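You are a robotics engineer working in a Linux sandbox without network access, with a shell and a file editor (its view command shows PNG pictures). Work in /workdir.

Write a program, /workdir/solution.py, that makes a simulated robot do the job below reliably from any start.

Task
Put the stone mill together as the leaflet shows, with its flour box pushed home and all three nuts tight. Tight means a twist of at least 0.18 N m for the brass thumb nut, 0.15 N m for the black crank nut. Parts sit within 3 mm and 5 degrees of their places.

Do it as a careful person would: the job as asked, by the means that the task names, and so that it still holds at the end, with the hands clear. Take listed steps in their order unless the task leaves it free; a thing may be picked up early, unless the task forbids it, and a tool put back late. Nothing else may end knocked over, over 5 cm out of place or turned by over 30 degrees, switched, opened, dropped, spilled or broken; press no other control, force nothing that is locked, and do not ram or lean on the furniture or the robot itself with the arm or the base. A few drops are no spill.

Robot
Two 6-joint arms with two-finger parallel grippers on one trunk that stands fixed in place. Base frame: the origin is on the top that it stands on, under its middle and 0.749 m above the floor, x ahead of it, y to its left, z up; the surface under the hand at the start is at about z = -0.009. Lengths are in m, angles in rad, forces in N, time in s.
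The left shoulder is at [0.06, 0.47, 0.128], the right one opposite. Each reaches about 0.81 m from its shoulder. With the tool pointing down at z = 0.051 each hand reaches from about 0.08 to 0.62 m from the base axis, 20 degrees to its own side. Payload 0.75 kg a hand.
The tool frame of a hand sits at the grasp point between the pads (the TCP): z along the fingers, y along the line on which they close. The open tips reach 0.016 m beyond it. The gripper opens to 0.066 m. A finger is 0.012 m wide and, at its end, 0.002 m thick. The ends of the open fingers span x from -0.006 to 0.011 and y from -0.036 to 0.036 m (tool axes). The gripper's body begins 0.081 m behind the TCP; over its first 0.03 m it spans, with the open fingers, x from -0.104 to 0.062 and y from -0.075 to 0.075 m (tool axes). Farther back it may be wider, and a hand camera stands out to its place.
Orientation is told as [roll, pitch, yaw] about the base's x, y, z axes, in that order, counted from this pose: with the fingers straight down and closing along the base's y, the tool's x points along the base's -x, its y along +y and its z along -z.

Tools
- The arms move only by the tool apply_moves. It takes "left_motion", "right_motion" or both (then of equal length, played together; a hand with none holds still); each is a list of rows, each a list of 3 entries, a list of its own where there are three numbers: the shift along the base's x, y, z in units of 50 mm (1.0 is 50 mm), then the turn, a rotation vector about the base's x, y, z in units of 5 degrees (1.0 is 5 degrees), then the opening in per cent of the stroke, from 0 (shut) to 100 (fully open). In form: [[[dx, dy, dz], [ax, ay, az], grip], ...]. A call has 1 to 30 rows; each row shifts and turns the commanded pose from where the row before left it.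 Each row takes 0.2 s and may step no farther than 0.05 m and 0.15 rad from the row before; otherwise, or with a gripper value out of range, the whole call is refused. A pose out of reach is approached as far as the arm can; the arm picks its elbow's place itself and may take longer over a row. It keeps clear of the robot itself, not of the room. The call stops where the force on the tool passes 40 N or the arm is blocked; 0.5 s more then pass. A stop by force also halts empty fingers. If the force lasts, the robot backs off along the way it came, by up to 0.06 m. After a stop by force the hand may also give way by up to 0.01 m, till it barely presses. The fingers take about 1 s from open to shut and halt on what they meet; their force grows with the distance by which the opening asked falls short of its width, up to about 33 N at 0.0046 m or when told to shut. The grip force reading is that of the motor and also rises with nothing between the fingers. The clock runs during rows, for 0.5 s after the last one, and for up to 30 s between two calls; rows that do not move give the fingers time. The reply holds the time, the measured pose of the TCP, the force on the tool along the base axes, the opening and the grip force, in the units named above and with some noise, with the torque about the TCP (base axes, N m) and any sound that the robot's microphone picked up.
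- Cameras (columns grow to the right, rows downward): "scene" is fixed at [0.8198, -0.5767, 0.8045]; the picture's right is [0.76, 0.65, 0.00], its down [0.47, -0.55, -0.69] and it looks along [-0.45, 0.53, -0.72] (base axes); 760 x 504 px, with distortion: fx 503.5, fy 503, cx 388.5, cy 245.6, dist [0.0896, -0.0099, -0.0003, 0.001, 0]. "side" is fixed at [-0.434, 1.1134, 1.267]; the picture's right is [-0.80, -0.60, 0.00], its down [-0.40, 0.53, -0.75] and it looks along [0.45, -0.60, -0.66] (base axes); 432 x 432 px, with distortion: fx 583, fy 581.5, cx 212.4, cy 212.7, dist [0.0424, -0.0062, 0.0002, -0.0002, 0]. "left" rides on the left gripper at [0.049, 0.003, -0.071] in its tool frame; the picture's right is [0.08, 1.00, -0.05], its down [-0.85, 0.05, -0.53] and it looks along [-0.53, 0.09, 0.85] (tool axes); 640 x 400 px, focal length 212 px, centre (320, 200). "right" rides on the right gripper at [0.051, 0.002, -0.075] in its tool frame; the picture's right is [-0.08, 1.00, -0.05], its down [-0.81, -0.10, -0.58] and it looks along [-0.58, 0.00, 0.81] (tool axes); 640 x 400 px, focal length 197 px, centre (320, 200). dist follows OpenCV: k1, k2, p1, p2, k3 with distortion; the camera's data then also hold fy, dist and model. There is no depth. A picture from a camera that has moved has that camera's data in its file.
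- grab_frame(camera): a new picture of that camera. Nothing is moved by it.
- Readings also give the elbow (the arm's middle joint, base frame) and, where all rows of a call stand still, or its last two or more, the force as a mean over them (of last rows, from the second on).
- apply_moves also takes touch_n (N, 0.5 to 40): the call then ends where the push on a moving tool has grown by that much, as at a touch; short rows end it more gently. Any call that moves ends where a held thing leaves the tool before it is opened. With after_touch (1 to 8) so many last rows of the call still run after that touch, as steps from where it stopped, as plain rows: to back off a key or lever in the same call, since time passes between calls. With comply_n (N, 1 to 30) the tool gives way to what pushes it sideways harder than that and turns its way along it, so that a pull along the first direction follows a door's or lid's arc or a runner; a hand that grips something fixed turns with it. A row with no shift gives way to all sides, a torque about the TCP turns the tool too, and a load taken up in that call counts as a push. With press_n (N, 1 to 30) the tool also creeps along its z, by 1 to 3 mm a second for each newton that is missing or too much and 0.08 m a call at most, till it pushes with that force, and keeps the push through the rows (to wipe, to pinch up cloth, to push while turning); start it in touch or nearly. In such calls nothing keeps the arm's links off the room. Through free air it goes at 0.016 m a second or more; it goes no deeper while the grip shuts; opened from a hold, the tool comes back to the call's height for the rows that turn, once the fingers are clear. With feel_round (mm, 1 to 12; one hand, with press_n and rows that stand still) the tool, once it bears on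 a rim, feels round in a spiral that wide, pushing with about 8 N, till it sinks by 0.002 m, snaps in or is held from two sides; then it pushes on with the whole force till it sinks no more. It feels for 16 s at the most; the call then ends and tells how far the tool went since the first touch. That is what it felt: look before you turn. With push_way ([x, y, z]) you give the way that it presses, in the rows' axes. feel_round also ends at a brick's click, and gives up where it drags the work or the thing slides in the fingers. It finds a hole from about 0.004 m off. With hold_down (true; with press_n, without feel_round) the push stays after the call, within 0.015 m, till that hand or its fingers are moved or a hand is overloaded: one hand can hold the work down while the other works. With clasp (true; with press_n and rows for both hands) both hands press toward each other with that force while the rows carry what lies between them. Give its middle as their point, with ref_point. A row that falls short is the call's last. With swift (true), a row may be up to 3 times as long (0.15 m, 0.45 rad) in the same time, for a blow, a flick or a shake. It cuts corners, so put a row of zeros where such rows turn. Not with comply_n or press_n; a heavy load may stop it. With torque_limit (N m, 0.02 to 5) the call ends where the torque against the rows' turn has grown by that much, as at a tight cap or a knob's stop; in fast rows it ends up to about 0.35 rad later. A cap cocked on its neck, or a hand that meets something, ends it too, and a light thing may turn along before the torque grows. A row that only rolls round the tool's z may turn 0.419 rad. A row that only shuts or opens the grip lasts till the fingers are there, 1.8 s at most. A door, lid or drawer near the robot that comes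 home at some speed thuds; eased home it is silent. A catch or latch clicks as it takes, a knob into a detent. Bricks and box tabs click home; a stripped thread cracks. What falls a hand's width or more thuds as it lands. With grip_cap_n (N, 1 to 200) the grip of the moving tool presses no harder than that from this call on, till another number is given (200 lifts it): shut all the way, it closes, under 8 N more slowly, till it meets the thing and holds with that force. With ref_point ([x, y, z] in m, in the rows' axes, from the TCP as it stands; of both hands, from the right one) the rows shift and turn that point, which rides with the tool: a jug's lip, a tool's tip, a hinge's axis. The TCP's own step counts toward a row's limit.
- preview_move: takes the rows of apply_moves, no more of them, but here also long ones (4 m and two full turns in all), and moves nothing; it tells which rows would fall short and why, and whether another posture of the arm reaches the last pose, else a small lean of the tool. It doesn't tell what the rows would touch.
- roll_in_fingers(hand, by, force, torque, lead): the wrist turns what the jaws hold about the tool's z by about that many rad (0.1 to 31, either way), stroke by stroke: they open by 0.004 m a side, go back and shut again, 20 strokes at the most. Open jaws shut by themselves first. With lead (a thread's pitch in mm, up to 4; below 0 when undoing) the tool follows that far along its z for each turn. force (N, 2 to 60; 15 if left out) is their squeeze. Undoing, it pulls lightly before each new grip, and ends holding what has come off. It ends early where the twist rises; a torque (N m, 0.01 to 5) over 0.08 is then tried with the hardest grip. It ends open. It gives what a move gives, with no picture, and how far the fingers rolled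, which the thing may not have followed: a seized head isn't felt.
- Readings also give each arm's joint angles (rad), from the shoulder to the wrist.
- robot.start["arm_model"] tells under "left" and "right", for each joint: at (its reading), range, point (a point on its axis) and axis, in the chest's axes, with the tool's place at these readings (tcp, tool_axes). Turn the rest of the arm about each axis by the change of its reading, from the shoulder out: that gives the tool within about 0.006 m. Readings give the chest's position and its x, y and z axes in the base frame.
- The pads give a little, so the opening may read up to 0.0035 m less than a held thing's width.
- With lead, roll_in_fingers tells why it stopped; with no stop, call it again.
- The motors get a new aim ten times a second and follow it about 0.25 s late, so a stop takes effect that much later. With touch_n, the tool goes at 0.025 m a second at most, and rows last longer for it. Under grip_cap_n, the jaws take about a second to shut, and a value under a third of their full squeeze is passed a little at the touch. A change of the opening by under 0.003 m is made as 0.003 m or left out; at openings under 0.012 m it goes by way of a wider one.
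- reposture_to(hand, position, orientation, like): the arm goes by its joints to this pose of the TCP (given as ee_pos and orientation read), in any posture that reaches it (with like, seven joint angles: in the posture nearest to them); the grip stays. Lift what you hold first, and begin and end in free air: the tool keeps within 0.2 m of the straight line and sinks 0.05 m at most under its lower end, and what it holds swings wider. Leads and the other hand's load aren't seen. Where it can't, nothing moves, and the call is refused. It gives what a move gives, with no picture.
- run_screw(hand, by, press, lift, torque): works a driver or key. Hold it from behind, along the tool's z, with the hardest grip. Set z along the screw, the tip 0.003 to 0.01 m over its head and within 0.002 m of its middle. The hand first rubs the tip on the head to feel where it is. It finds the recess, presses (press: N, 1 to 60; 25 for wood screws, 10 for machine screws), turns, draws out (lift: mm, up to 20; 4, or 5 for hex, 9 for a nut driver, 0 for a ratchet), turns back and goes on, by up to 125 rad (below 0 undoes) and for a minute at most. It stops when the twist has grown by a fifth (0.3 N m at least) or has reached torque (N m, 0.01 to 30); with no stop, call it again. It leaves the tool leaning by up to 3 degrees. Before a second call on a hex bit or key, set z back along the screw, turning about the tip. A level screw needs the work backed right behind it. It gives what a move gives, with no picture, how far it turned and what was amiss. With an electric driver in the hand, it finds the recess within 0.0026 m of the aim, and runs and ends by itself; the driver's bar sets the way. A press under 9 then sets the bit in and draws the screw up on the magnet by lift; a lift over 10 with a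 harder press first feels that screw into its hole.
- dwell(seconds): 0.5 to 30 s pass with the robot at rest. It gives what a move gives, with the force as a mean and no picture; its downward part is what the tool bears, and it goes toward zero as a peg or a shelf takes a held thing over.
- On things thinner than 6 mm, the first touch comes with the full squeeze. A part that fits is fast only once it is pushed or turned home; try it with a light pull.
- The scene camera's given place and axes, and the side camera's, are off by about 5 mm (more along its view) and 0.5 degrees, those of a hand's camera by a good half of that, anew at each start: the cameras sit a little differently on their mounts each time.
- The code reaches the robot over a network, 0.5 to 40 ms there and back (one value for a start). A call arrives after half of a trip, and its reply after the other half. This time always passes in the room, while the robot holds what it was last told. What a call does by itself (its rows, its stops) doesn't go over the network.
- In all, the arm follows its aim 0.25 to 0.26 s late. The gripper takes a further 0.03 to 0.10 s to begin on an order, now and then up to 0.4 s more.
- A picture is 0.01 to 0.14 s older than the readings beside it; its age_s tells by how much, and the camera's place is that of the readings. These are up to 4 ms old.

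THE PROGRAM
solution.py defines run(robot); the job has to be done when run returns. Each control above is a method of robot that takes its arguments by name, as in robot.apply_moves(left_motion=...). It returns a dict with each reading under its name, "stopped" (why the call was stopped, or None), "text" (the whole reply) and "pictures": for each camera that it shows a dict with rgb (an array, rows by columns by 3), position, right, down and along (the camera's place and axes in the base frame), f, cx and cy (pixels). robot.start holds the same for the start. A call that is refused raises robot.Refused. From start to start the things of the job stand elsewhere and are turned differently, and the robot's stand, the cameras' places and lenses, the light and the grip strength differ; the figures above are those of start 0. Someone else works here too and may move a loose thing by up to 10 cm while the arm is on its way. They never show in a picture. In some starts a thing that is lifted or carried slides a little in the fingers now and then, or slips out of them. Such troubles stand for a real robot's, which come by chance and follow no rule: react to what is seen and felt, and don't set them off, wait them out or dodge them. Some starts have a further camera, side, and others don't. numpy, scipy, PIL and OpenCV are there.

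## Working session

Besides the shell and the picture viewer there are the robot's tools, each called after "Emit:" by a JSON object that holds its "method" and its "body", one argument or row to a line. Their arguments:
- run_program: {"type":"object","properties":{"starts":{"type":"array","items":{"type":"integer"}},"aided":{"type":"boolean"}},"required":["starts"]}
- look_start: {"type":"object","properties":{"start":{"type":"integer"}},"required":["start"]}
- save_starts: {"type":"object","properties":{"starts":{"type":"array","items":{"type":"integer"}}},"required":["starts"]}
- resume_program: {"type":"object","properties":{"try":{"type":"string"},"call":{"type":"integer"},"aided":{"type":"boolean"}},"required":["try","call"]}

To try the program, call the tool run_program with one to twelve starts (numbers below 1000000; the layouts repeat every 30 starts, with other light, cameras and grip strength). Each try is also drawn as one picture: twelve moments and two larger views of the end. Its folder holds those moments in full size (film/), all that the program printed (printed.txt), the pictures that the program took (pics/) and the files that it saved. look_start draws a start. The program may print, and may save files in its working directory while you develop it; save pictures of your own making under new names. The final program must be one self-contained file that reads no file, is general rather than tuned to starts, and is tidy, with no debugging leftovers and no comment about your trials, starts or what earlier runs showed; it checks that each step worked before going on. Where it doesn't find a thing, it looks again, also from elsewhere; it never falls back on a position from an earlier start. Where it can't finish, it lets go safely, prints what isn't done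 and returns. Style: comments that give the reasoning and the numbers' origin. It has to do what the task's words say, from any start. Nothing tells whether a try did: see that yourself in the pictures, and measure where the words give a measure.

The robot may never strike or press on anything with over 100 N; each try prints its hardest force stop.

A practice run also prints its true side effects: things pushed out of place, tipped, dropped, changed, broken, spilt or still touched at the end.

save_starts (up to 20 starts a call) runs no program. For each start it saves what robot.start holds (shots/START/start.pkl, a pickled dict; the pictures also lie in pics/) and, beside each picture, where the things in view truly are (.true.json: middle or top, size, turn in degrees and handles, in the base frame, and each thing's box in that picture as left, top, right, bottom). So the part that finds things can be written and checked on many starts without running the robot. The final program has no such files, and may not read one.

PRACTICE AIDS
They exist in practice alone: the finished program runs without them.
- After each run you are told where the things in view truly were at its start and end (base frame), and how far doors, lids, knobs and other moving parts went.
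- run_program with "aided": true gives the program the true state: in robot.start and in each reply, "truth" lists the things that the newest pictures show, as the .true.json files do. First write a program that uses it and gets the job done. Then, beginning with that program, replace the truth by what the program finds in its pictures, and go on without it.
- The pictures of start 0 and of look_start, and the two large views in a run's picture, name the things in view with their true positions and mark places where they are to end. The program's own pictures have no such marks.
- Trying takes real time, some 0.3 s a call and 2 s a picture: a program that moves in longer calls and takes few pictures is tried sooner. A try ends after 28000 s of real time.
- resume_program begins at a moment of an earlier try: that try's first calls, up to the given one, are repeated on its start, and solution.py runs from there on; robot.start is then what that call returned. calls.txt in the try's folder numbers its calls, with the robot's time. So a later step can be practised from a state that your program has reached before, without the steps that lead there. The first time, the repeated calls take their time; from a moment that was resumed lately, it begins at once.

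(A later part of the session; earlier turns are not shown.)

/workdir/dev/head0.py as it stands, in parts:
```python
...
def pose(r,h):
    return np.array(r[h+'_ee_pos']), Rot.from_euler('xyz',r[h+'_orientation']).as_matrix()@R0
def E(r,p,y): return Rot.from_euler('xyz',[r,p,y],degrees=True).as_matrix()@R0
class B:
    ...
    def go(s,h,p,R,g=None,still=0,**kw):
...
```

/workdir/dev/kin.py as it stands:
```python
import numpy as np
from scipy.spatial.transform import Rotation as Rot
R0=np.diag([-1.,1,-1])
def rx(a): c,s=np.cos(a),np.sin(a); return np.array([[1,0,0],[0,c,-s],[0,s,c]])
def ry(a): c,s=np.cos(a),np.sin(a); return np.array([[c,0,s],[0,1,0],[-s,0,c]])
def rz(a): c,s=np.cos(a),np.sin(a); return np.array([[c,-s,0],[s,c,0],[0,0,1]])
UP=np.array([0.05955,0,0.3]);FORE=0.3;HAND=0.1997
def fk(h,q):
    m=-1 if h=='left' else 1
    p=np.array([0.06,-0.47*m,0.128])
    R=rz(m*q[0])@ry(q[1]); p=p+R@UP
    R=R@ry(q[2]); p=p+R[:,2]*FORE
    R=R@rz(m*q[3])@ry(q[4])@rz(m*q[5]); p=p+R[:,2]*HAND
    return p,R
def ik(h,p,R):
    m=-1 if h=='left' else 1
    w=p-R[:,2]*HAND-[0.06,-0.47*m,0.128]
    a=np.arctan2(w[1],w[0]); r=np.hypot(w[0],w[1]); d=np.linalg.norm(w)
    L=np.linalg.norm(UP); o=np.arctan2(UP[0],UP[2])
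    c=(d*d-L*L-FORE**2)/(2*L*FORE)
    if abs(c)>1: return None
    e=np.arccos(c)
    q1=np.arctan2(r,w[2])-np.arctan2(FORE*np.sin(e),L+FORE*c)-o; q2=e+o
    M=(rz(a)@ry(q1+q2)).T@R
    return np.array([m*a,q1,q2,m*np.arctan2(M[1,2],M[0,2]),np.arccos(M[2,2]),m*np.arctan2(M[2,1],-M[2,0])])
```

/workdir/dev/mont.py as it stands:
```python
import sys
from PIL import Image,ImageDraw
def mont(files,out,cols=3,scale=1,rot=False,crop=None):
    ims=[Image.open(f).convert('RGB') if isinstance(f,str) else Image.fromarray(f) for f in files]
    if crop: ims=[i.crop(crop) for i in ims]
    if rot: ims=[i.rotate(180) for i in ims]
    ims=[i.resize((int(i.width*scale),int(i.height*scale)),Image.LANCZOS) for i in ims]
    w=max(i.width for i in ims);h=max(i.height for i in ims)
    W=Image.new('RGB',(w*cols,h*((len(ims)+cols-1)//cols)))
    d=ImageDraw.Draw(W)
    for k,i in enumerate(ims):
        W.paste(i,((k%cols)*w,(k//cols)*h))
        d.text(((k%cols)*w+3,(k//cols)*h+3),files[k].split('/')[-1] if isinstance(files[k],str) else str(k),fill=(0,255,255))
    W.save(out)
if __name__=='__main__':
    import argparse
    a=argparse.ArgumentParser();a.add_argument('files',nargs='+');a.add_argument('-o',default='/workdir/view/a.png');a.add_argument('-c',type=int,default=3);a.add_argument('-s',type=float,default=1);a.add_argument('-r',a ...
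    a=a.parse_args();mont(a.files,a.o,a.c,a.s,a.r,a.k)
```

```bash
cd /workdir && cat dev/fitbase.py dev/fitbase2.py dev/errmodel.py; cat solution.py | tail -40; head -40 dev/tab.txt; ls runs/005_start0 runs/005_start0/pics | head -80; ls runs/004_start2/pics
```

```text
from lib import *
D=dict(tx=50,ty=72,tr=5,H=66,tt=14,px=55,py=90,pr=8,pt=8,sy=56,sr=4,sh=180,hr=10.3,dy=20,dr=2.5,dh=8,oy=42.5,wx=48,wy=70,wb=48,hd=8)
def base(d):
    globals().update(d)
    P=[Prism(oblong(-tx,tx,-ty,ty,tr),H-tt,H,sides=12),Prism(oblong(-px,px,-py,py,pr),0,pt,sides=16),Prism(oblong(-wx,wb,-wy,wy),pt,H-tt)]
    for s in(-1,1): P+=[Prism(disc(sr,0,s*sy),H,sh,sides=16),Prism(disc(dr,0,s*dy),H,H+dh,sides=12)]
    return Shape(P,[Prism(disc(hr),H-hd,H+.01),Prism(oblong(-wx-.01,42,-oy,oy),pt,H-tt)],1.5)
if __name__=='__main__':
    t=time.time();S=base(D);print(time.time()-t,len(S.points))
    L=pickle.load(open('runs/006_start4/log.pkl','rb'))
    v=View(L[0][1]);b=Body('base',S,shift(0.36,0.11,-0.001),1.021*1.031)
    best=max((fit_pose([v],[b.at(shift(x,y,-0.001))],[.02,.02,.001,0,0,.2],spreads=(8,5,3,2,1)) for x in(.32,.34,.36) for y in(.08,.1,.12)),key=lambda f:f.support)
    print(best.pose[:3,3]*1000,heading(best.pose),best.support);b=b.at(best.pose)
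    ims=[overlay(v,[b],crop='auto',size=600)]
    for i in (23,25,38,30,44):
        v=View(L[i][1]);t=time.time()
        f=fit_pose([v],[b],[.02]*3+[.1]*3,spreads=(12,8,5,3,2,1));print(i,f.support,step_between(b.pose,f.pose)*1000,time.time()-t)
        ims.append(overlay(v,[b.at(f.pose)],crop='auto',size=600))
    mont(ims,'view/a.png',3)
from lib import *
from fitbase import base,D
D.update(sh=169.5,H=66,px=57.4,py=98.8,ty=75.3,tx=53.75,wx=51,wy=73,wb=51,tt=15,hr=10,hd=9,oy=41,pr=9,dr=2,dh=6)
obs=[];S=base(D);F=fingers0(66,5)
for s in(0,4,7):
    L=pickle.load(open(f'runs/006_start{s}/log.pkl','rb'));T=truth.things(s);sc=truth.scale(T)*1.031;z=T[0]['foot_top_z'][0]
    v=View(L[0][1]);b=Body('base',S,shift(0.36,0.06,z),sc)
    P=coarse(v,b,60,rolls=(-6,-3,0,3,6),zooms=(1,))[1]
    d=P[:3,3]-v.eye;P=shift(*(v.eye+d*(z-v.eye[2])/d[2]))
    f=max((fit_pose([v],[b.at(P@turn(2,a))],[.02,.02,.001,0,0,.2],spreads=(4,3,2,1)) for a in(-.1,0,.1)),key=lambda f:f.support);b=b.at(f.pose);print(s,f.pose[:3,3]*1000,heading(f.pose),f.support)
    for i,(h,pic,r,_) in enumerate(L[:50]):
        if i==0 or (i<22 and s): continue
        v=View(pic,blockers=[Body('f',F,rpose(r,h))])
        sc_,P=coarse(v,b,45);v.__dict__.pop('edge_maps',None)
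        f=fit_pose([v],[b.at(P)],[.02]*3+[.1]*3,spreads=(5,3,2,1))
        v.rgb=pic['rgb']
        if f.support>0.5 and f.count>150: obs.append(dict(views=[v],pose=f.pose,prior=f.pose,leeway=[.02]*3+[.1]*3,scale=sc,s=s,i=i,h=h,r=r,mill=b.pose))
    print(len(obs))
D=fitdims(base,D,[k for k in D if k not in('sy','pt','hd')],obs,spreads=(3,2,2,1.5,1,1,.8,.8))
print([(o['s'],o['i'],round(float(o['fit'].support),2)) for o in obs if o['fit'].support<0.62])
mont([overlay(o['views'][0],[Body('f',base(D),o['pose'],o['scale'])],crop='auto',size=600) for o in obs[3::19][:6]],'view/a.png',3)
for o in obs:o['cam']=o.pop('views')[0].pose;f=o.pop('fit');o['info']=f.information;o['sup']=f.support
pickle.dump((D,obs),open('dev/obs6.pkl','wb'))
from lib import *
import kin
D,obs=pickle.load(open('dev/obs6.pkl','rb'))
FK=lambda h,q:make_pose(kin.fk(h,q)[1],kin.fk(h,q)[0])
for s in(0,4,7):
    L=pickle.load(open(f'runs/006_start{s}/log.pkl','rb'))
    mt={h:mount0(L[i][1],L[i][2],h) for h,i in(('left',25),('right',40))}
    O=[o for o in obs if o['s']==s and o['i']>=22 and o['sup']>0.6]
    for o in obs:
        T=rpose(o['r'],o['h']);o['q']=kin.ik(o['h'],T[:3,3],T[:3,:3]);o['rel']=inverse(o['cam'])@o['pose']
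    def pred(x,o):
        k=0 if o['h']=='left' else 1;y=x[5+k*14:5+(k+1)*14];q=o['q']
        T=FK(o['h'],q+y[:6]+[0,y[12]*(np.sin(q[1]+.2)*.6+np.sin(q[1]+q[2])*.4),0,0,0,0]);C=T@nudged(mt[o['h']][0],y[6:12])
        M=shift(*x[:3])@turn(2,x[3]);rel=inverse(C)@M;rel[:3,3]/=x[4]
        return o['cam']@rel,T
    def res(x):
        R=[]
        for o in O:
            e=step_between(pred(x,o)[0],o['pose']);R.append(np.linalg.cholesky(np.linalg.inv(np.linalg.inv(o['info'])+np.diag([.0003]*3+[.002]*3)**2)).T@e)
        for k in(0,1): R.append(x[5+k*14:5+(k+1)*14]/([.05]*6+[.003]*3+[.01]*3+[.02,.02]))
        return np.concatenate(R)
    x=np.r_[O[0]['mill'][:3,3],heading(O[0]['mill']),1,np.zeros(28)]
    x=least_squares(res,x,loss='soft_l1',x_scale=.01).x
    print('start',s,x[:5]*1000)
    for k,h in enumerate(mt):
        print(h,'dq',x[5+k*14:11+k*14]*1000,'mount',x[11+k*14:18+k*14]*1000,'finger',step_between(mt[h][1],mt[h][0])*1000)
        E=np.array([step_between(pred(x,o)[0]@shift(0,0,.1),o['pose']@shift(0,0,.1)) for o in O if o['h']==h])*1000
        print('   rms',np.sqrt((E**2).mean(0)),'med',np.median(abs(E),0))
        E=np.array([step_between(rpose(o['r'],h),pred(x,o)[1]) for o in O if o['h']==h])*1000;print('   tcp err',E.mean(0),E.std(0))
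    if s==0:
        for o in [o for o in obs if o['s']==0][:35]:print(o['i'],step_between(pred(x,o)[0]@shift(0,0,.1),o['pose']@shift(0,0,.1))*1000,o['q'])
        q,Q=pose(r,h)
        print('GO',np.round(p,4),'err',np.round((q-p)*1000,1),np.round(Rot.from_matrix(Q@R.T).as_rotvec(degrees=True),2),r['stopped'],r[h+'_wrist_force'],r[h+'_joint angles'])
        return r
    def pic(s,c):
        g=s.robot.grab_frame(camera=c)
        s.log.append((c,g['pictures'][c],{k:v for k,v in s.r.items() if k!='pictures'},g.get('truth')))
        return g['pictures'][c]
    def save(s):
        pickle.dump(s.log,open('log.pkl','wb'))
import sys
def run(robot):
    sys.stdout=open('out.txt','w')
    b=B(robot)
    h='left'
    b.go('right',[0.25,-0.45,0.3],E(0,0,0))
    p=np.array([0.35,0.1,0.24]);R=E(0,-25,-45)
    b.go(h,p,R)
    def rep(tag,f,n=12):
        A=[]
        for i in range(n):
            r=f(i); A.append(np.r_[(pose(r,h)[0]-p)*1000,(ik(h,*pose(r,h))-ik(h,p,R))*1000])
        print('#',tag,'t',r['t']); print('\n'.join('# '+' '.join('%6.1f'%x for x in a) for a in np.array(A).T[[0,1,2,3,6,8]]))
        print('#',[l for l in r['text'].split('\n') if not l.startswith(('left_','right_','chest','t:','left joints'))])
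    Z=[[0,0,0],[0,0,0],100]
    rep('dwell',lambda i:robot.dwell(seconds=1))
    rep('zero1',lambda i:robot.apply_moves(left_motion=[Z]))
    rep('zero8',lambda i:robot.apply_moves(left_motion=[Z]*8))
    rep('other',lambda i:robot.apply_moves(right_motion=[Z]))
    U=[[0,0,.2],[0,0,0],100];D=[[0,0,-.2],[0,0,0],100]
    rep('updown',lambda i:robot.apply_moves(left_motion=[U]*3+[D]*3))
    rep('updown+2',lambda i:robot.apply_moves(left_motion=[U]*3+[D]*3+[Z]*3))
    rep('touch',lambda i:robot.apply_moves(left_motion=[U]*3+[D]*3,touch_n=40))
    rep('comply',lambda i:robot.apply_moves(left_motion=[Z],comply_n=30))
    rep('swift',lambda i:robot.apply_moves(left_motion=[Z],swift=True))
    o=Rot.from_matrix(R@R0).as_euler('xyz')
    rep('repost',lambda i:robot.reposture_to(hand=h,position=list(p),orientation=list(o)))
    print('#',robot.preview_move(left_motion=[[[5,0,0],[0,0,0],100]]))
    r=robot.apply_moves(left_motion=[[[0,-1,0],[0,0,0],100]]*3); print(r['text']); print(r.keys())
    sys.stdout.close()
    sys.stdout=sys.__stdout__
start 0
    beige runner stone [0.11, -0.035, 0.001] [0.06, 0.06, 0.02] 163.0 0 [-0.009, 0.01] {}
    black crank nut [0.311, 0.251, 0.0] [0.026, 0.026, 0.019] 162.0 0 [-0.009, 0.01] {}
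    black pillar [0.232, 0.197, 0.014] [0.021, 0.021, 0.045] 14.0 0 [-0.009, 0.036] {}
    black pillar [0.466, 0.071, 0.014] [0.021, 0.021, 0.045] 143.0 0 [-0.009, 0.036] {}
    brass bush [0.44, -0.2, 0.003] [0.021, 0.021, 0.025] 37.0 0 [-0.009, 0.016] {}
    brass thumb nut [0.128, -0.279, -0.001] [0.027, 0.027, 0.015] -39.0 0 [-0.009, 0.006] {}
    brass thumb nut [0.268, 0.054, -0.001] [0.027, 0.027, 0.015] -40.0 0 [-0.009, 0.006] {}
    flour box [0.604, 0.006, 0.011] [0.097, 0.126, 0.041] -133.0 0 [-0.009, 0.032] {}
    green bridge [0.319, -0.226, -0.004] [0.14, 0.029, 0.01] 154.0 0 [-0.009, 0.001] {}
    grey bed stone [0.32, -0.365, -0.001] [0.06, 0.06, 0.017] 54.0 0 [-0.009, 0.007] {}
    orange crank [0.531, -0.348, 0.018] [0.105, 0.025, 0.054] 5.0 0 [-0.009, 0.044] {}
    spindle block [0.475, -0.097, 0.004] [0.062, 0.062, 0.027] -75.0 0 [-0.009, 0.018] {}
    steel spindle [0.475, -0.097, 0.072] [0.011, 0.011, 0.153] -111.0 0 [-0.005, 0.148] {}
    stone casing [0.222, 0.402, 0.014] [0.14, 0.082, 0.045] 19.0 0 [-0.009, 0.036] {}
    wooden hopper [0.337, -0.079, 0.013] [0.087, 0.087, 0.044] -36.0 0 [-0.009, 0.035] {}
start 1
    beige runner stone [0.101, -0.01, 0.002] [0.057, 0.057, 0.019] 150.0 0 [-0.007, 0.012] {}
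    black crank nut [0.09, -0.082, 0.002] [0.025, 0.025, 0.018] 3.0 0 [-0.007, 0.011] {}
    black pillar [0.476, 0.233, 0.015] [0.02, 0.02, 0.043] -161.0 0 [-0.007, 0.036] {}
    black pillar [0.513, -0.11, 0.015] [0.02, 0.02, 0.043] -109.0 0 [-0.007, 0.036] {}
    brass bush [0.217, -0.004, 0.005] [0.02, 0.02, 0.024] 60.0 0 [-0.007, 0.016] {}
    brass thumb nut [0.269, -0.109, 0.0] [0.026, 0.026, 0.015] 14.0 0 [-0.007, 0.008] {}
    brass thumb nut [0.485, -0.034, 0.0] [0.026, 0.026, 0.015] -34.0 0 [-0.007, 0.008] {}
    flour box [0.409, 0.12, 0.013] [0.092, 0.12, 0.039] 83.0 0 [-0.007, 0.032] {}
    green bridge [0.383, -0.398, -0.002] [0.133, 0.027, 0.01] -62.0 0 [-0.007, 0.003] {}
    grey bed stone [0.227, -0.242, 0.001] [0.057, 0.057, 0.016] -4.0 0 [-0.007, 0.009] {}
    orange crank [0.23, -0.175, 0.018] [0.1, 0.024, 0.051] 165.0 0 [-0.007, 0.044] {}
    steel spindle [0.575, -0.165, 0.07] [0.01, 0.01, 0.146] -97.0 0 [-0.003, 0.143] {}
    stone casing [0.133, 0.229, 0.015] [0.133, 0.078, 0.043] 119.0 0 [-0.007, 0.036] {}
    wooden hopper [0.117, -0.3, 0.014] [0.082, 0.082, 0.042] 29.0 0 [-0.007, 0.035] {}
start 2
    beige runner stone [0.246, -0.031, 0.005] [0.056, 0.056, 0.018] 67.0 0 [-0.004, 0.014] {}
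    black crank nut [0.246, -0.493, 0.005] [0.025, 0.025, 0.018] 174.0 0 [-0.004, 0.014] {}
    black pillar [0.36, 0.308, 0.017] [0.019, 0.019, 0.043] 130.0 0 [-0.004, 0.039] {}
    black pillar [0.444, 0.09, 0.017] [0.019, 0.019, 0.043] 168.0 0 [-0.004, 0.039] {}
    brass bush [0.299, 0.053, 0.008] [0.019, 0.019, 0.023] -144.0 0 [-0.004, 0.019] {}
    brass thumb nut [0.239, -0.155, 0.003] [0.026, 0.026, 0.015] 10.0 0 [-0.004, 0.01] {}
    brass thumb nut [0.43, -0.468, 0.003] [0.026, 0.026, 0.015] 170.0 0 [-0.004, 0.01] {}
    flour box [0.402, 0.196, 0.015] [0.091, 0.119, 0.039] 17.0 0 [-0.004, 0.035] {}
runs/005_start0:
calls.txt
film
film.png
log.pkl
pics
printed.txt
solution.py

runs/005_start0/pics:
000_left.json
000_left.png
000_right.json
000_right.png
000_scene.json
000_scene.png
000_side.json
000_side.png
003_scene.json
003_scene.png
007_left.json
007_left.png
012_left.json
012_left.png
017_left.json
017_left.png
022_left.json
022_left.png
027_left.json
027_left.png
032_left.json
032_left.png
038_right.json
038_right.png
043_right.json
043_right.png
047_right.json
047_right.png
052_right.json
052_right.png
057_right.json
057_right.png
062_right.json
062_right.png
067_right.json
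067_right.png
072_right.json
072_right.png
077_left.json
077_left.png
079_left.json
079_left.png
082_left.json
082_left.png
084_left.json
084_left.png
086_left.json
086_left.png
000_left.json
000_left.png
000_right.json
000_right.png
000_scene.json
000_scene.png
000_side.json
000_side.png
003_left.json
003_left.png
005_left.json
005_left.png
008_left.json
008_left.png
010_left.json
010_left.png
012_left.json
012_left.png
014_left.json
014_left.png
017_left.json
017_left.png
019_left.json
019_left.png
021_left.json
021_left.png
023_left.json
023_left.png
026_left.json
026_left.png
028_left.json
028_left.png
```

View /workdir/start0/pics/000_scene.png

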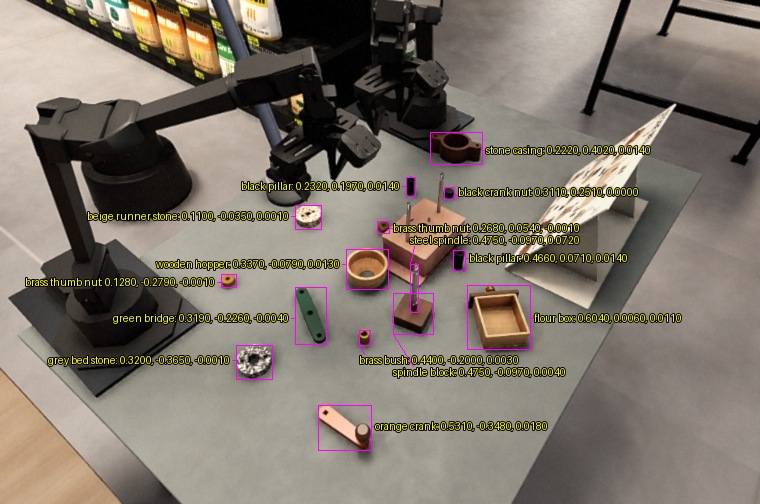

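```bash
cd /workdir && python dev/mont.py runs/005_start0/pics/0{07,12,17,22,27,32}_left.png runs/005_start0/pics/0{38,43,47,52,57,62,67,72}_right.png runs/005_start0/pics/0{77,79}_left.png -c 4 -r -k 100 0 540 330 -s 1.1; python dev/mont.py runs/004_start2/pics/0{03,05,08,10,12,14,17,19,21,23,26,28}_left.png -c 4 -r -s 0.7 -o view/b.png
```

```text
(no output)
```

View /workdir/view/a.png

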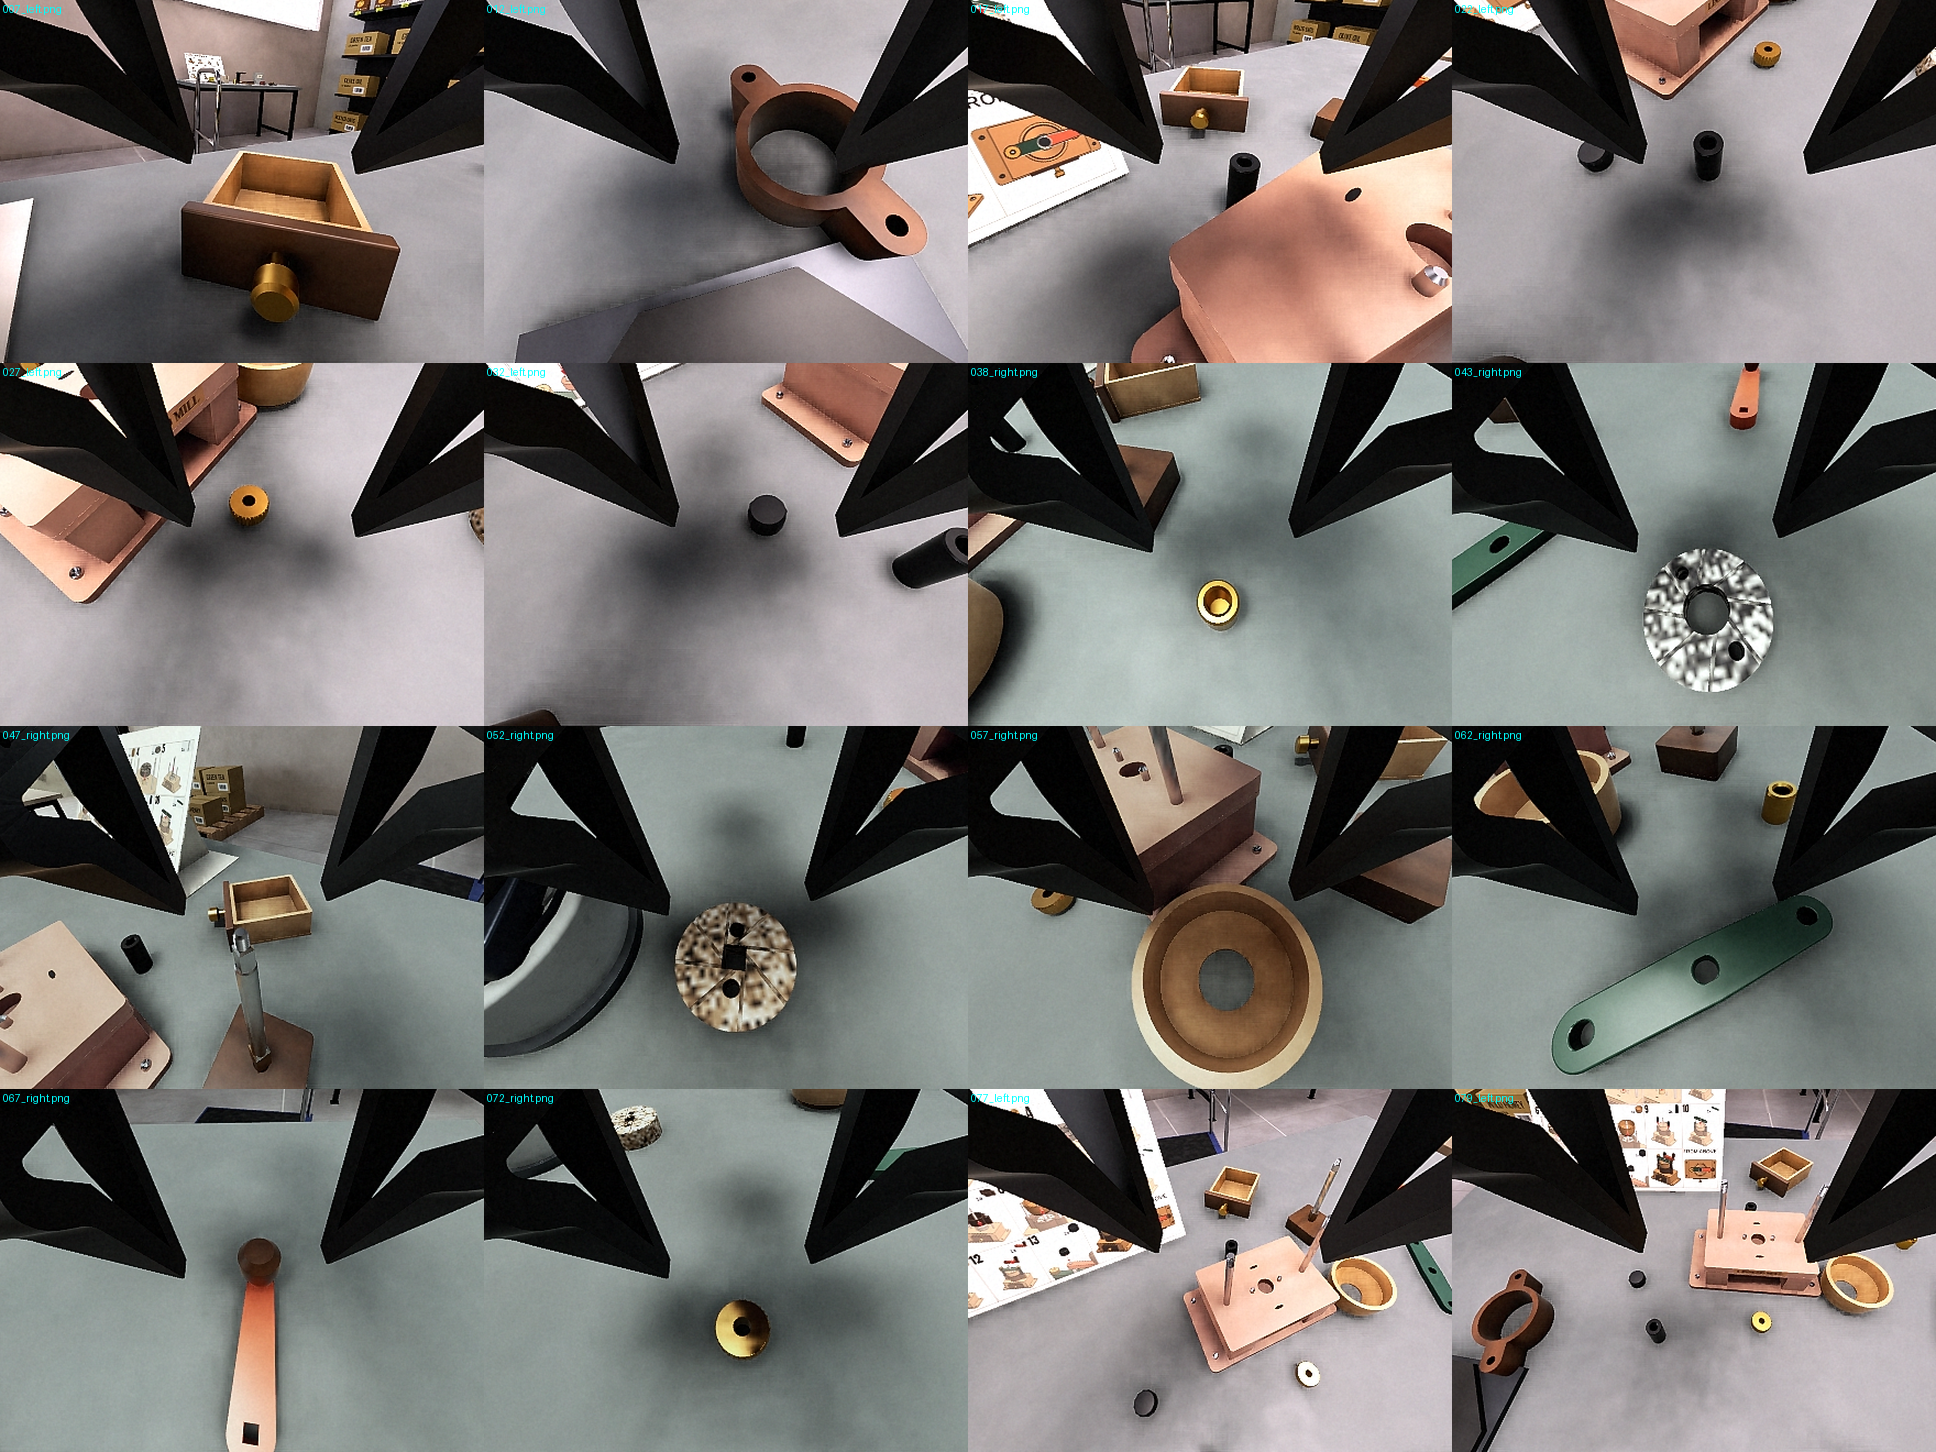

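View /workdir/view/b.png

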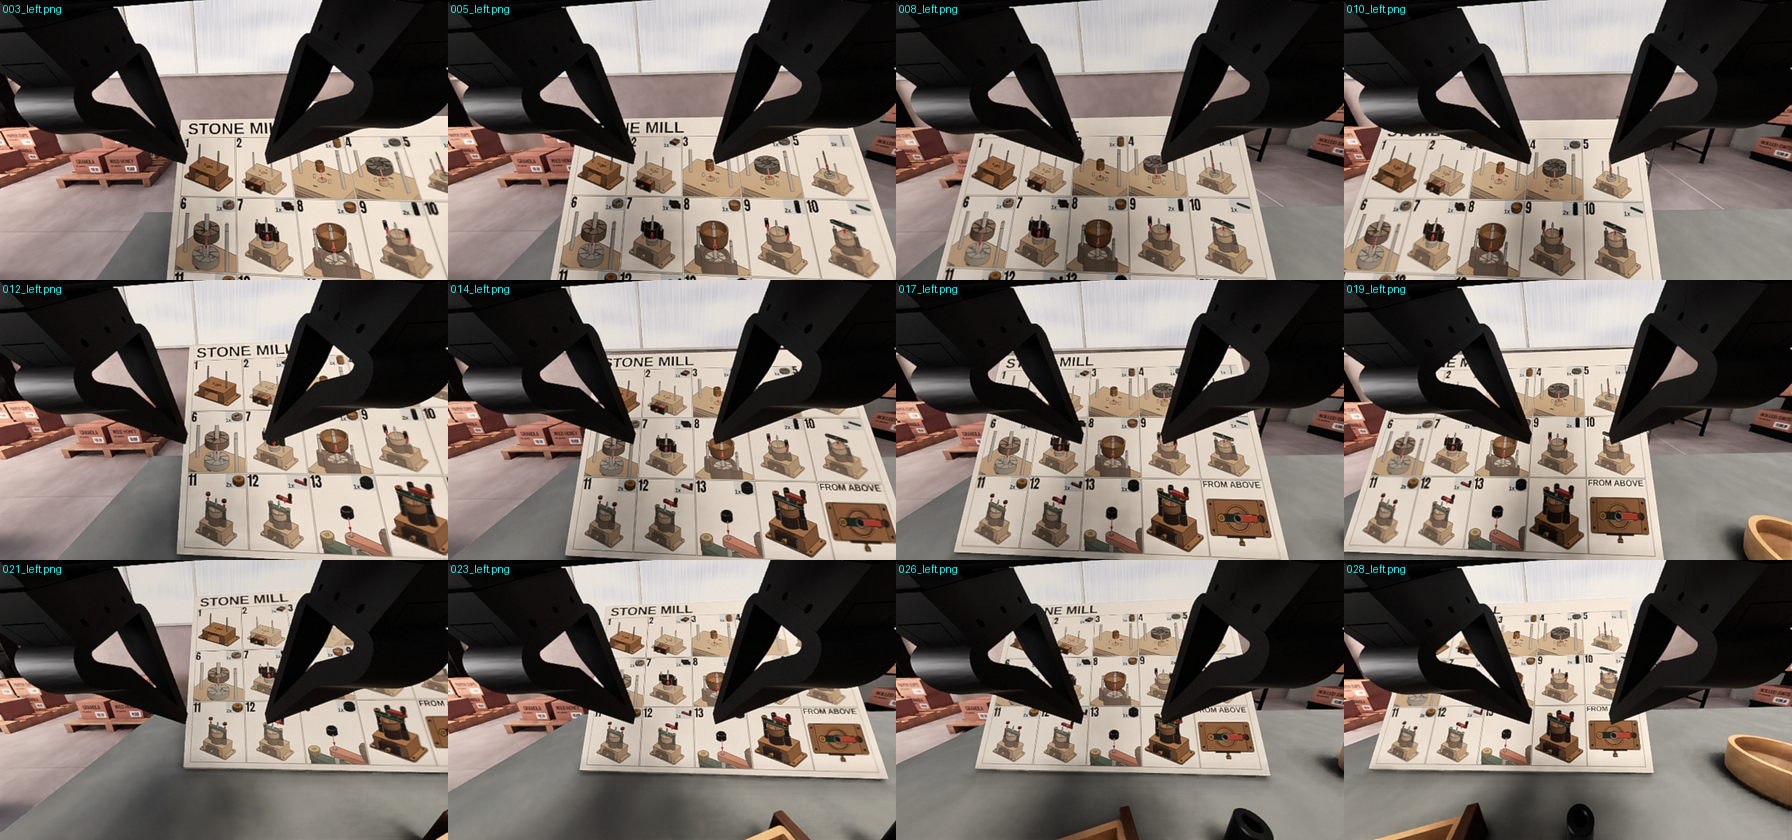

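```bash
cd /workdir && cat dev/kin.py dev/head0.py > solution.py && cat >> solution.py <<'EOF'
import sys
def run(robot):
    out=open('out.log','w')
    def P(*a): print(*a,file=out)
    so=sys.stdout; sys.stdout=open('junk.log','w')
    np.set_printoptions(precision=1,suppress=True,linewidth=200)
    b=B(robot)
    h='left'
    b.go('right',[0.25,-0.45,0.3],E(0,0,0))
    rng=np.random.default_rng(0)
    LOG=[]
    def row(dp,dr,n=1): return [[list(np.array(dp)/n/0.05),list(np.degrees(dr)/n/5),100]]*n
    def mv(dp,dr,n=1,z=0):
        r=robot.apply_moves(left_motion=row(dp,dr,n)+row([0,0,0],[0,0,0])*z); LOG.append((np.array(dp),np.array(dr),n,pose(r,h),r['left_joint angles'],r['left_wrist_force'],r['left_ft_torque'])); return r
    for p,R in ((np.array([0.35,0.1,0.26]),E(0,-25,-45)),(np.array([0.33,0.05,0.24]),E(0,0,-45))):
        o=Rot.from_matrix(R@R0).as_euler('xyz')
        r=robot.reposture_to(hand=h,position=list(p),orientation=list(o))
        err=lambda r,t:(t-pose(r,h)[0],Rot.from_matrix(R@pose(r,h)[1].T).as_rotvec())
        P('tiny steps')
        for ax in range(3):
            A=[]
            for i in range(24):
                d=np.zeros(3); d[ax]=(0.0005 if ax<2 else 0.002)*(1 if i<12 else -1)
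                r=mv(d,[0,0,0]); A.append((pose(r,h)[0]-p)*1000)
            P(np.array(A).T)
        P('integral')
        for k in range(4):
            t=p+rng.normal(size=3)*0.004; A=[]
            for i in range(8):
                r=mv(*err(r,t)); A.append(err(r,t)[0]*1000)
            P(np.array(A).T)
        P('play')
        band=np.array([2,20,8,5,3,3])*1e-3*0.7; lag=np.zeros(6)
        for k in range(4):
            t=p+rng.normal(size=3)*0.004; A=[]
            for i in range(8):
                q=ik(h,*pose(r,h)); dq=ik(h,t,R)-q
                dc=np.where(abs(dq)>0.0006,dq+np.sign(dq)*band-lag,0)
                a,b_=fk(h,q+lag),fk(h,q+lag+dc)
                r=mv(b_[0]-a[0],Rot.from_matrix(b_[1]@a[1].T).as_rotvec()); A.append(err(r,t)[0]*1000)
                lag=np.clip(lag+dc-(ik(h,*pose(r,h))-q),-band,band)
            P(np.array(A).T)
        P('reposture integral')
        c=p.copy()
        for k in range(3):
            t=p+rng.normal(size=3)*0.004; A=[]
            for i in range(8):
                c+=err(r,t)[0]
                try: r=robot.reposture_to(hand=h,position=list(c),orientation=list(o))
                except robot.Refused as e: P(e)
                A.append(err(r,t)[0]*1000)
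            P(np.array(A).T)
    pickle.dump(LOG,open('log.pkl','wb'))
    out.close(); sys.stdout=so
EOF
```

```text
(no output)
```

Emit:
{"method": "run_program", "body": {
  "starts": [0]
}}

```text
start 0: the program ran to its end; ended at 241 s after 323 calls; force stops 0; side effects: none; picture: runs/009_start0/film.png
truly, at the start (base frame, m): flour box middle [0.604, 0.006, 0.011], turned -133.0 degrees; brass bush middle [0.44, -0.2, 0.003], turned 37.0 degrees; grey bed stone middle [0.32, -0.365, -0.001], turned 54.0 degrees; steel spindle middle [0.475, -0.097, 0.072], turned -111.0 degrees; beige runner stone middle [0.11, -0.035, 0.001], turned 163.0 degrees; stone casing middle [0.222, 0.402, 0.014], turned 19.0 degrees; wooden hopper middle [0.337, -0.079, 0.013], turned -36.0 degrees; black pillar middle [0.466, 0.071, 0.014], turned 143.0 degrees; black pillar middle [0.232, 0.197, 0.014], turned 14.0 degrees; green bridge middle [0.319, -0.226, -0.004], turned 154.0 degrees; orange crank middle [0.531, -0.348, 0.018], turned 5.0 degrees; brass thumb nut middle [0.128, -0.279, -0.001], turned -39.0 degrees; brass thumb nut middle [0.268, 0.054, -0.001], turned -40.0 degrees; black crank nut middle [0.311, 0.251, 0.0], turned 162.0 degrees; spindle block middle [0.475, -0.097, 0.004], turned -75.0 degrees
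truly, at the end (base frame, m): flour box middle [0.604, 0.006, 0.011], turned -133.0 degrees; brass bush middle [0.44, -0.2, 0.003], turned 37.0 degrees; grey bed stone middle [0.32, -0.365, -0.001], turned 54.0 degrees; steel spindle middle [0.475, -0.097, 0.072], turned -111.0 degrees; beige runner stone middle [0.11, -0.035, 0.001], turned 163.0 degrees; stone casing middle [0.222, 0.402, 0.014], turned 19.0 degrees; wooden hopper middle [0.337, -0.079, 0.013], turned -36.0 degrees; black pillar middle [0.466, 0.071, 0.014], turned 143.0 degrees; black pillar middle [0.232, 0.197, 0.014], turned 14.0 degrees; green bridge middle [0.319, -0.226, -0.004], turned 154.0 degrees; orange crank middle [0.531, -0.348, 0.018], turned 5.0 degrees; brass thumb nut middle [0.128, -0.279, -0.001], turned -39.0 degrees; brass thumb nut middle [0.268, 0.054, -0.001], turned -40.0 degrees; black crank nut middle [0.311, 0.251, 0.0], turned 162.0 degrees; spindle block middle [0.475, -0.097, 0.004], turned -75.0 degrees; leaflet middle [0.618, 0.335, 0.116], turned -85.0 degrees
```

```bash
cd /workdir && ls runs runs/009_start0 && cat runs/009_start0/out.log
```

```text
runs:
003_start2
004_start2
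005_start0
006_start0
006_start4
006_start7
007_start0
009_start0

runs/009_start0:
calls.txt
film
film.png
junk.log
log.pkl
out.log
pics
printed.txt
solution.py
tiny steps
[[  1.6   2.2   2.7   2.8   2.8   3.9   4.1   4.4   5.1   5.2   5.2   5.6   6.1   6.1   6.1   6.1   6.1   6.1   5.3   5.2   5.2   4.1   4.1   3.5]
 [ -3.9  -3.3  -3.   -3.1  -3.   -2.1  -1.9  -1.7  -1.3  -1.2  -1.2  -0.8  -0.7  -0.7  -0.7  -0.7  -0.7  -0.7  -1.6  -1.6  -1.6  -2.4  -2.4  -2.3]
 [-17.5 -17.4 -17.5 -17.4 -17.4 -17.5 -17.5 -17.5 -17.2 -17.2 -17.2 -17.1 -16.6 -16.6 -16.6 -16.6 -16.6 -16.6 -16.6 -16.6 -16.6 -16.7 -16.7 -17.6]]
[[  3.3   3.    2.1   2.1   2.1   2.1   2.1   2.1   1.6   1.6   0.8   0.8   0.8   0.8   0.8   0.8   0.8   0.8   0.8   0.8   0.8   0.8   1.3   1.2]
 [ -2.1  -1.9  -0.3  -0.3  -0.3  -0.3  -0.3  -0.3   0.4   0.5   1.    0.9   0.9   0.9   0.9   0.9   0.9   0.9   0.9   0.9   0.9   0.9   0.5   0.4]
 [-17.3 -16.6 -17.4 -17.5 -17.5 -17.5 -17.5 -17.5 -17.  -17.  -16.8 -17.2 -17.2 -17.2 -17.2 -17.2 -17.1 -17.1 -17.1 -17.1 -17.1 -17.1 -15.9 -15.8]]
[[  1.1   1.4   1.4   1.1   0.7   0.6   0.6   0.4   0.8   0.6   0.6   0.7   1.    1.6   1.5   1.3   1.4   1.2   1.    1.5   1.2   1.4   1.4   1.1]
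 [  0.3  -0.5  -0.6  -0.5  -0.6  -0.6  -0.4  -0.7  -0.5  -0.1  -0.2   0.2   0.4  -0.6  -0.8  -0.7  -1.1  -1.2  -1.3  -1.7  -1.5  -2.   -2.   -1.7]
 [-14.6 -10.4  -7.7  -6.4  -5.1  -2.8  -1.5   1.3   3.6   6.4   8.8  10.8  10.9  11.3   9.2   7.4   5.2   3.4   0.   -1.4  -5.2  -5.6  -7.8 -10.9]]
integral
[[-0.1  0.3 -0.1  0.4  0.1 -0.1  0.1 -0.9]
 [ 0.9  0.4 -0.6 -0.3 -0.3 -0.3 -0.1 -0.7]
 [10.2  3.  -1.7 -2.  -2.1 -2.2 -1.9 -2.2]]
[[ 0.9  0.9 -0.1 -0.7 -0.3  0.1 -0.2  0.7]
 [-0.7 -0.2 -0.1 -0.1  0.2  0.5 -0.4 -0.5]
 [-3.6 -3.9 -1.1 -0.2  0.  -0.1  0.8  2. ]]
[[ 0.5 -1.  -1.4 -1.2 -0.6  0.5  1.   0.9]
 [ 1.   0.8  1.1  0.9 -0.5 -0.3 -0.1 -0.2]
 [ 2.2  3.1  3.8  3.9 -0.   0.1  0.2  0.2]]
[[-0.6  0.5  0.5  0.  -0.3 -0.4  0.5  0.1]
 [-1.1  0.2  0.2  0.3  0.5  1.3  0.6 -1.2]
 [ 3.6 -0.5 -0.5 -0.8 -2.3 -2.2 -1.   0.8]]
play
[[-0.4  1.1  0.5 -0.4 -0.   0.4 -0.5 -0. ]
 [-2.5 -0.8 -0.6 -0.1  0.   0.7  1.7 -1.2]
 [-4.3 -3.7 -1.9  2.1  0.   0.1 -1.4  0.4]]
[[ 3.1 -0.6 -0.6 -0.6 -0.7 -0.6 -0.   0.1]
 [-2.2  0.8  0.5  0.4  0.6  0.2 -2.3 -0.3]
 [ 1.4  0.7 -2.4 -2.6 -0.6  3.1  3.1 -0.4]]
[[-0.9 -0.3 -0.7  1.   0.4 -0.2 -0.4  1.2]
 [ 1.8  0.1 -1.8 -1.1 -0.4  0.8 -0.   0.7]
 [ 0.5 -0.3  2.7  2.9 -0.9 -1.4 -1.3  0.5]]
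[[ 0.6 -0.8 -0.6 -0.1 -0.7  0.5  1.5 -0.7]
 [-1.8 -0.6 -0.1  0.3  1.1  0.5 -0.8 -1. ]
 [ 2.2  0.3 -1.8 -1.6 -1.1  1.6  1.7  0.8]]
reposture integral
[[ 3.   3.7  0.3 -1.  -0.8 -0.7 -0.6  0.1]
 [ 0.1 -0.7 -1.4  0.4  0.4  0.4  0.5  0.1]
 [12.7  4.4 -5.8 -7.3  1.5  1.7  1.7  1.8]]
[[ 0.2  0.9  0.9  0.6  0.  -1.3 -1.1 -1.1]
 [-0.6 -0.2 -0.2  0.3  1.2  0.5  0.3  0.3]
 [ 7.2 -1.8 -2.  -2.2 -2.4  0.9  1.7  1.9]]
[[-0.3  0.1  1.   1.7  0.9 -0.9 -1.  -0.9]
 [ 1.5  0.9 -0.7 -1.7 -0.7  0.2  0.3  0.2]
 [ 0.9  2.9  2.5  1.6 -4.8 -5.8  0.5  1.2]]
tiny steps
[[  1.3   1.5   1.5   2.2   2.5   2.5   3.1   3.7   4.4   4.9   5.1   5.6   5.7   5.7   5.7   5.6   5.    5.    4.8   4.7   4.4   3.6   3.5   3.1]
 [  1.2   1.    1.   -0.3  -0.6  -0.7  -0.7  -0.4  -0.4  -0.4  -0.4  -0.2  -0.5  -0.5  -0.5  -0.4  -0.8  -0.9  -0.8  -0.9  -1.1  -1.2  -1.1  -1.4]
 [ -6.7  -7.6  -7.6  -7.5  -6.4  -6.3  -6.3  -6.7  -6.7  -6.6  -6.4  -6.8  -6.9  -6.9  -6.9  -7.   -9.4  -9.6 -11.5 -11.8 -11.8 -15.6 -15.9 -15.9]]
[[  2.9   2.9   2.6   2.6   2.4   2.4   2.    2.    2.    2.3   2.    2.1   2.1   2.2   2.2   2.2   2.2   2.5   2.5   1.9   2.2   2.1   2.1   2.1]
 [ -1.3  -1.3  -1.1  -1.1  -0.8  -0.8   0.    0.    0.    1.2   1.7   1.7   1.7   1.7   1.8   1.7   1.8   1.5   1.5   1.1   0.8   0.4   0.4   0.4]
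 [-17.9 -18.  -19.5 -19.5 -22.3 -22.3 -22.8 -22.8 -22.8 -22.3 -21.6 -21.6 -21.6 -21.6 -21.6 -21.5 -21.6 -20.8 -20.8 -20.  -19.1 -16.6 -16.6 -16.6]]
[[  1.8   1.4   0.8   0.9   0.5   0.5   0.7   0.9   0.6   0.7   0.8   0.5   0.7   1.4   1.4   2.1   2.4   2.6   2.6   2.9   3.5   3.2   3.1   3.3]
 [  0.4   0.5   0.6   0.9   0.5   1.    0.8   0.7   0.6   0.5   0.6   0.9   0.6  -0.4  -0.4  -1.1  -2.   -2.4  -2.4  -3.   -3.5  -3.1  -3.2  -3.4]
 [-12.3  -4.1  -1.3   0.9   2.5   4.3   6.9   8.2   9.7  12.2  14.7  14.7  14.6   9.7   4.9   0.7  -1.8  -7.4 -12.2 -13.4 -15.4 -18.4 -20.3 -23.2]]
integral
[[ 1.1  0.9  0.7 -0.1  0.4 -0.2 -0.4  0.3]
 [-0.1  0.1  0.4 -0.1 -1.7 -1.5 -1.2 -0.5]
 [ 2.5 -1.4 -1.7 -0.7 -5.4 -5.7 -3.7 -1.7]]
[[-1.7 -0.8 -0.7  0.4  1.   0.7  0.8 -0.1]
 [ 1.7  1.3  1.4  0.7 -0.   0.5 -0.7 -1.5]
 [ 1.9  6.6  6.9  4.8  0.6 -3.6 -3.3 -4.3]]
[[ 1.6  0.1 -1.2 -0.4 -0.1 -0.4 -0.2 -0. ]
 [-1.5  0.7  0.2  0.1 -0.6 -0.8 -0.7  2. ]
 [-8.8 -2.8 -0.6  2.   1.9  1.5 -1.5  3.4]]
[[  0.3   0.6   0.7   1.2  -0.1  -1.1  -0.5  -2. ]
 [  4.7  -1.7  -2.5  -1.7   0.3   1.4   0.7  -0.5]
 [ 13.   -0.6  -4.4 -10.6  -3.    0.1   3.5   4.3]]
play
[[-0.2  1.2  1.9  0.2 -0.7  0.1 -1.3  0.2]
 [-0.4 -1.5 -0.1  1.4 -0.9  0.4 -0.1  0.7]
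 [ 4.5  2.1 -2.3  1.   0.6 -5.6 -4.   2.4]]
[[ 1.2 -1.2 -2.2 -0.4  1.   0.5 -0.9 -0.4]
 [ 1.5  1.   0.2 -0.8  0.6  1.1 -1.5 -1.3]
 [ 1.7  1.7  6.2  1.1  0.2 -0.1 -0.2 -0.2]]
[[-0.6  0.6  1.5 -0.2 -0.4  0.1 -0.3  0.9]
 [ 0.4  1.6 -0.   0.7 -1.9 -1.5  1.2  0.5]
 [-1.5  0.7  0.9  6.4  2.7 -6.6 -2.4 -0.3]]
[[ 0.6 -0.1 -1.3  0.   0.4  0.   0.   0.3]
 [-0.5 -1.1 -0.5 -0.7 -0.6 -0.  -0.  -0.5]
 [ 0.  -0.4  0.7 -2.  -3.   0.8  0.9  0.6]]
reposture integral
[[-4.7 -3.   0.7  0.8  0.2 -0.   0.4  0.4]
 [ 1.7  0.3 -0.   0.3  1.2  1.3 -0.9 -1.2]
 [ 7.9  4.7 -0.3 -2.2 -1.3  5.7  2.1 -8.4]]
[[-2.1 -0.   0.3  0.3  0.4  0.7  0.1  0.2]
 [-1.   0.7  0.8  0.8  0.6  0.  -0.5 -1.1]
 [ 0.7  0.6  0.7  0.7  0.7  0.9  0.6 -2.1]]
[[-1.3  0.   0.5 -0.8 -0.7 -0.1  0.5 -1.1]
 [ 3.5 -0.2 -0.9  0.7  0.4 -0.5 -1.6  1. ]
 [13.4  1.8 -5.5 -0.9  4.4  4.2 -9.4  2.3]]
```

```bash
cd /workdir && cat > /tmp/leaf.py <<'EOF'
import cv2,numpy as np,glob
fs=sorted(glob.glob('runs/004_start2/pics/0*_left.png'))[1:]
ims=[cv2.imread(f)[::-1,::-1].copy() for f in fs]
ref=ims[9]
sift=cv2.SIFT_create()
up=lambda i:cv2.resize(i,None,fx=3,fy=3,interpolation=cv2.INTER_CUBIC)
# corners of the leaflet in ref
c=np.float32([[(608-448)/.7,(605-560)/.7],[(790-448)/.7,(606-560)/.7],[(888-448)/.7,(779-560)/.7],[(580-448)/.7,(769-560)/.7]])*3
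W,H=1900,1250
H0=cv2.getPerspectiveTransform(c,np.float32([[0,0],[W,0],[W,H],[0,H]]))
R=cv2.warpPerspective(up(ref),H0,(W,H))
m=lambda im:cv2.erode((cv2.morphologyEx((im.max(2)<60).astype(np.uint8),cv2.MORPH_OPEN,np.ones((7,7)))==0).astype(np.uint8),np.ones((13,13)))
fm=np.minimum.reduce([ (np.max(ims,0).max(2)>75).astype(np.uint8)]); fm=cv2.erode(fm,np.ones((7,7))); fm[:150]=0
k0,d0=sift.detectAndCompute(R,None)
acc=np.zeros((H,W,3));ws=np.zeros((H,W))
for im in ims:
    u=up(im);k,d=sift.detectAndCompute(u,up(fm))
    mm=[a for a,b in cv2.BFMatcher().knnMatch(d,d0,2) if a.distance<.75*b.distance]
    Hh,inl=cv2.findHomography(np.float32([k[a.queryIdx].pt for a in mm]),np.float32([k0[a.trainIdx].pt for a in mm]),cv2.RANSAC,3)
    Hi=np.linalg.inv(Hh);yy,xx=np.mgrid[:H,:W];w=abs(np.linalg.det(Hi)/(Hi[2,0]*xx+Hi[2,1]*yy+Hi[2,2])**3)**4
    w*=cv2.warpPerspective(up(fm),Hh,(W,H))
    acc+=cv2.warpPerspective(u,Hh,(W,H),flags=cv2.INTER_CUBIC)*w[...,None];ws+=w
cv2.imwrite('view/a.png',(acc/np.maximum(ws,1e-9)[...,None]).astype(np.uint8))
EOF
python /tmp/leaf.py
```

```text
(no output)
```

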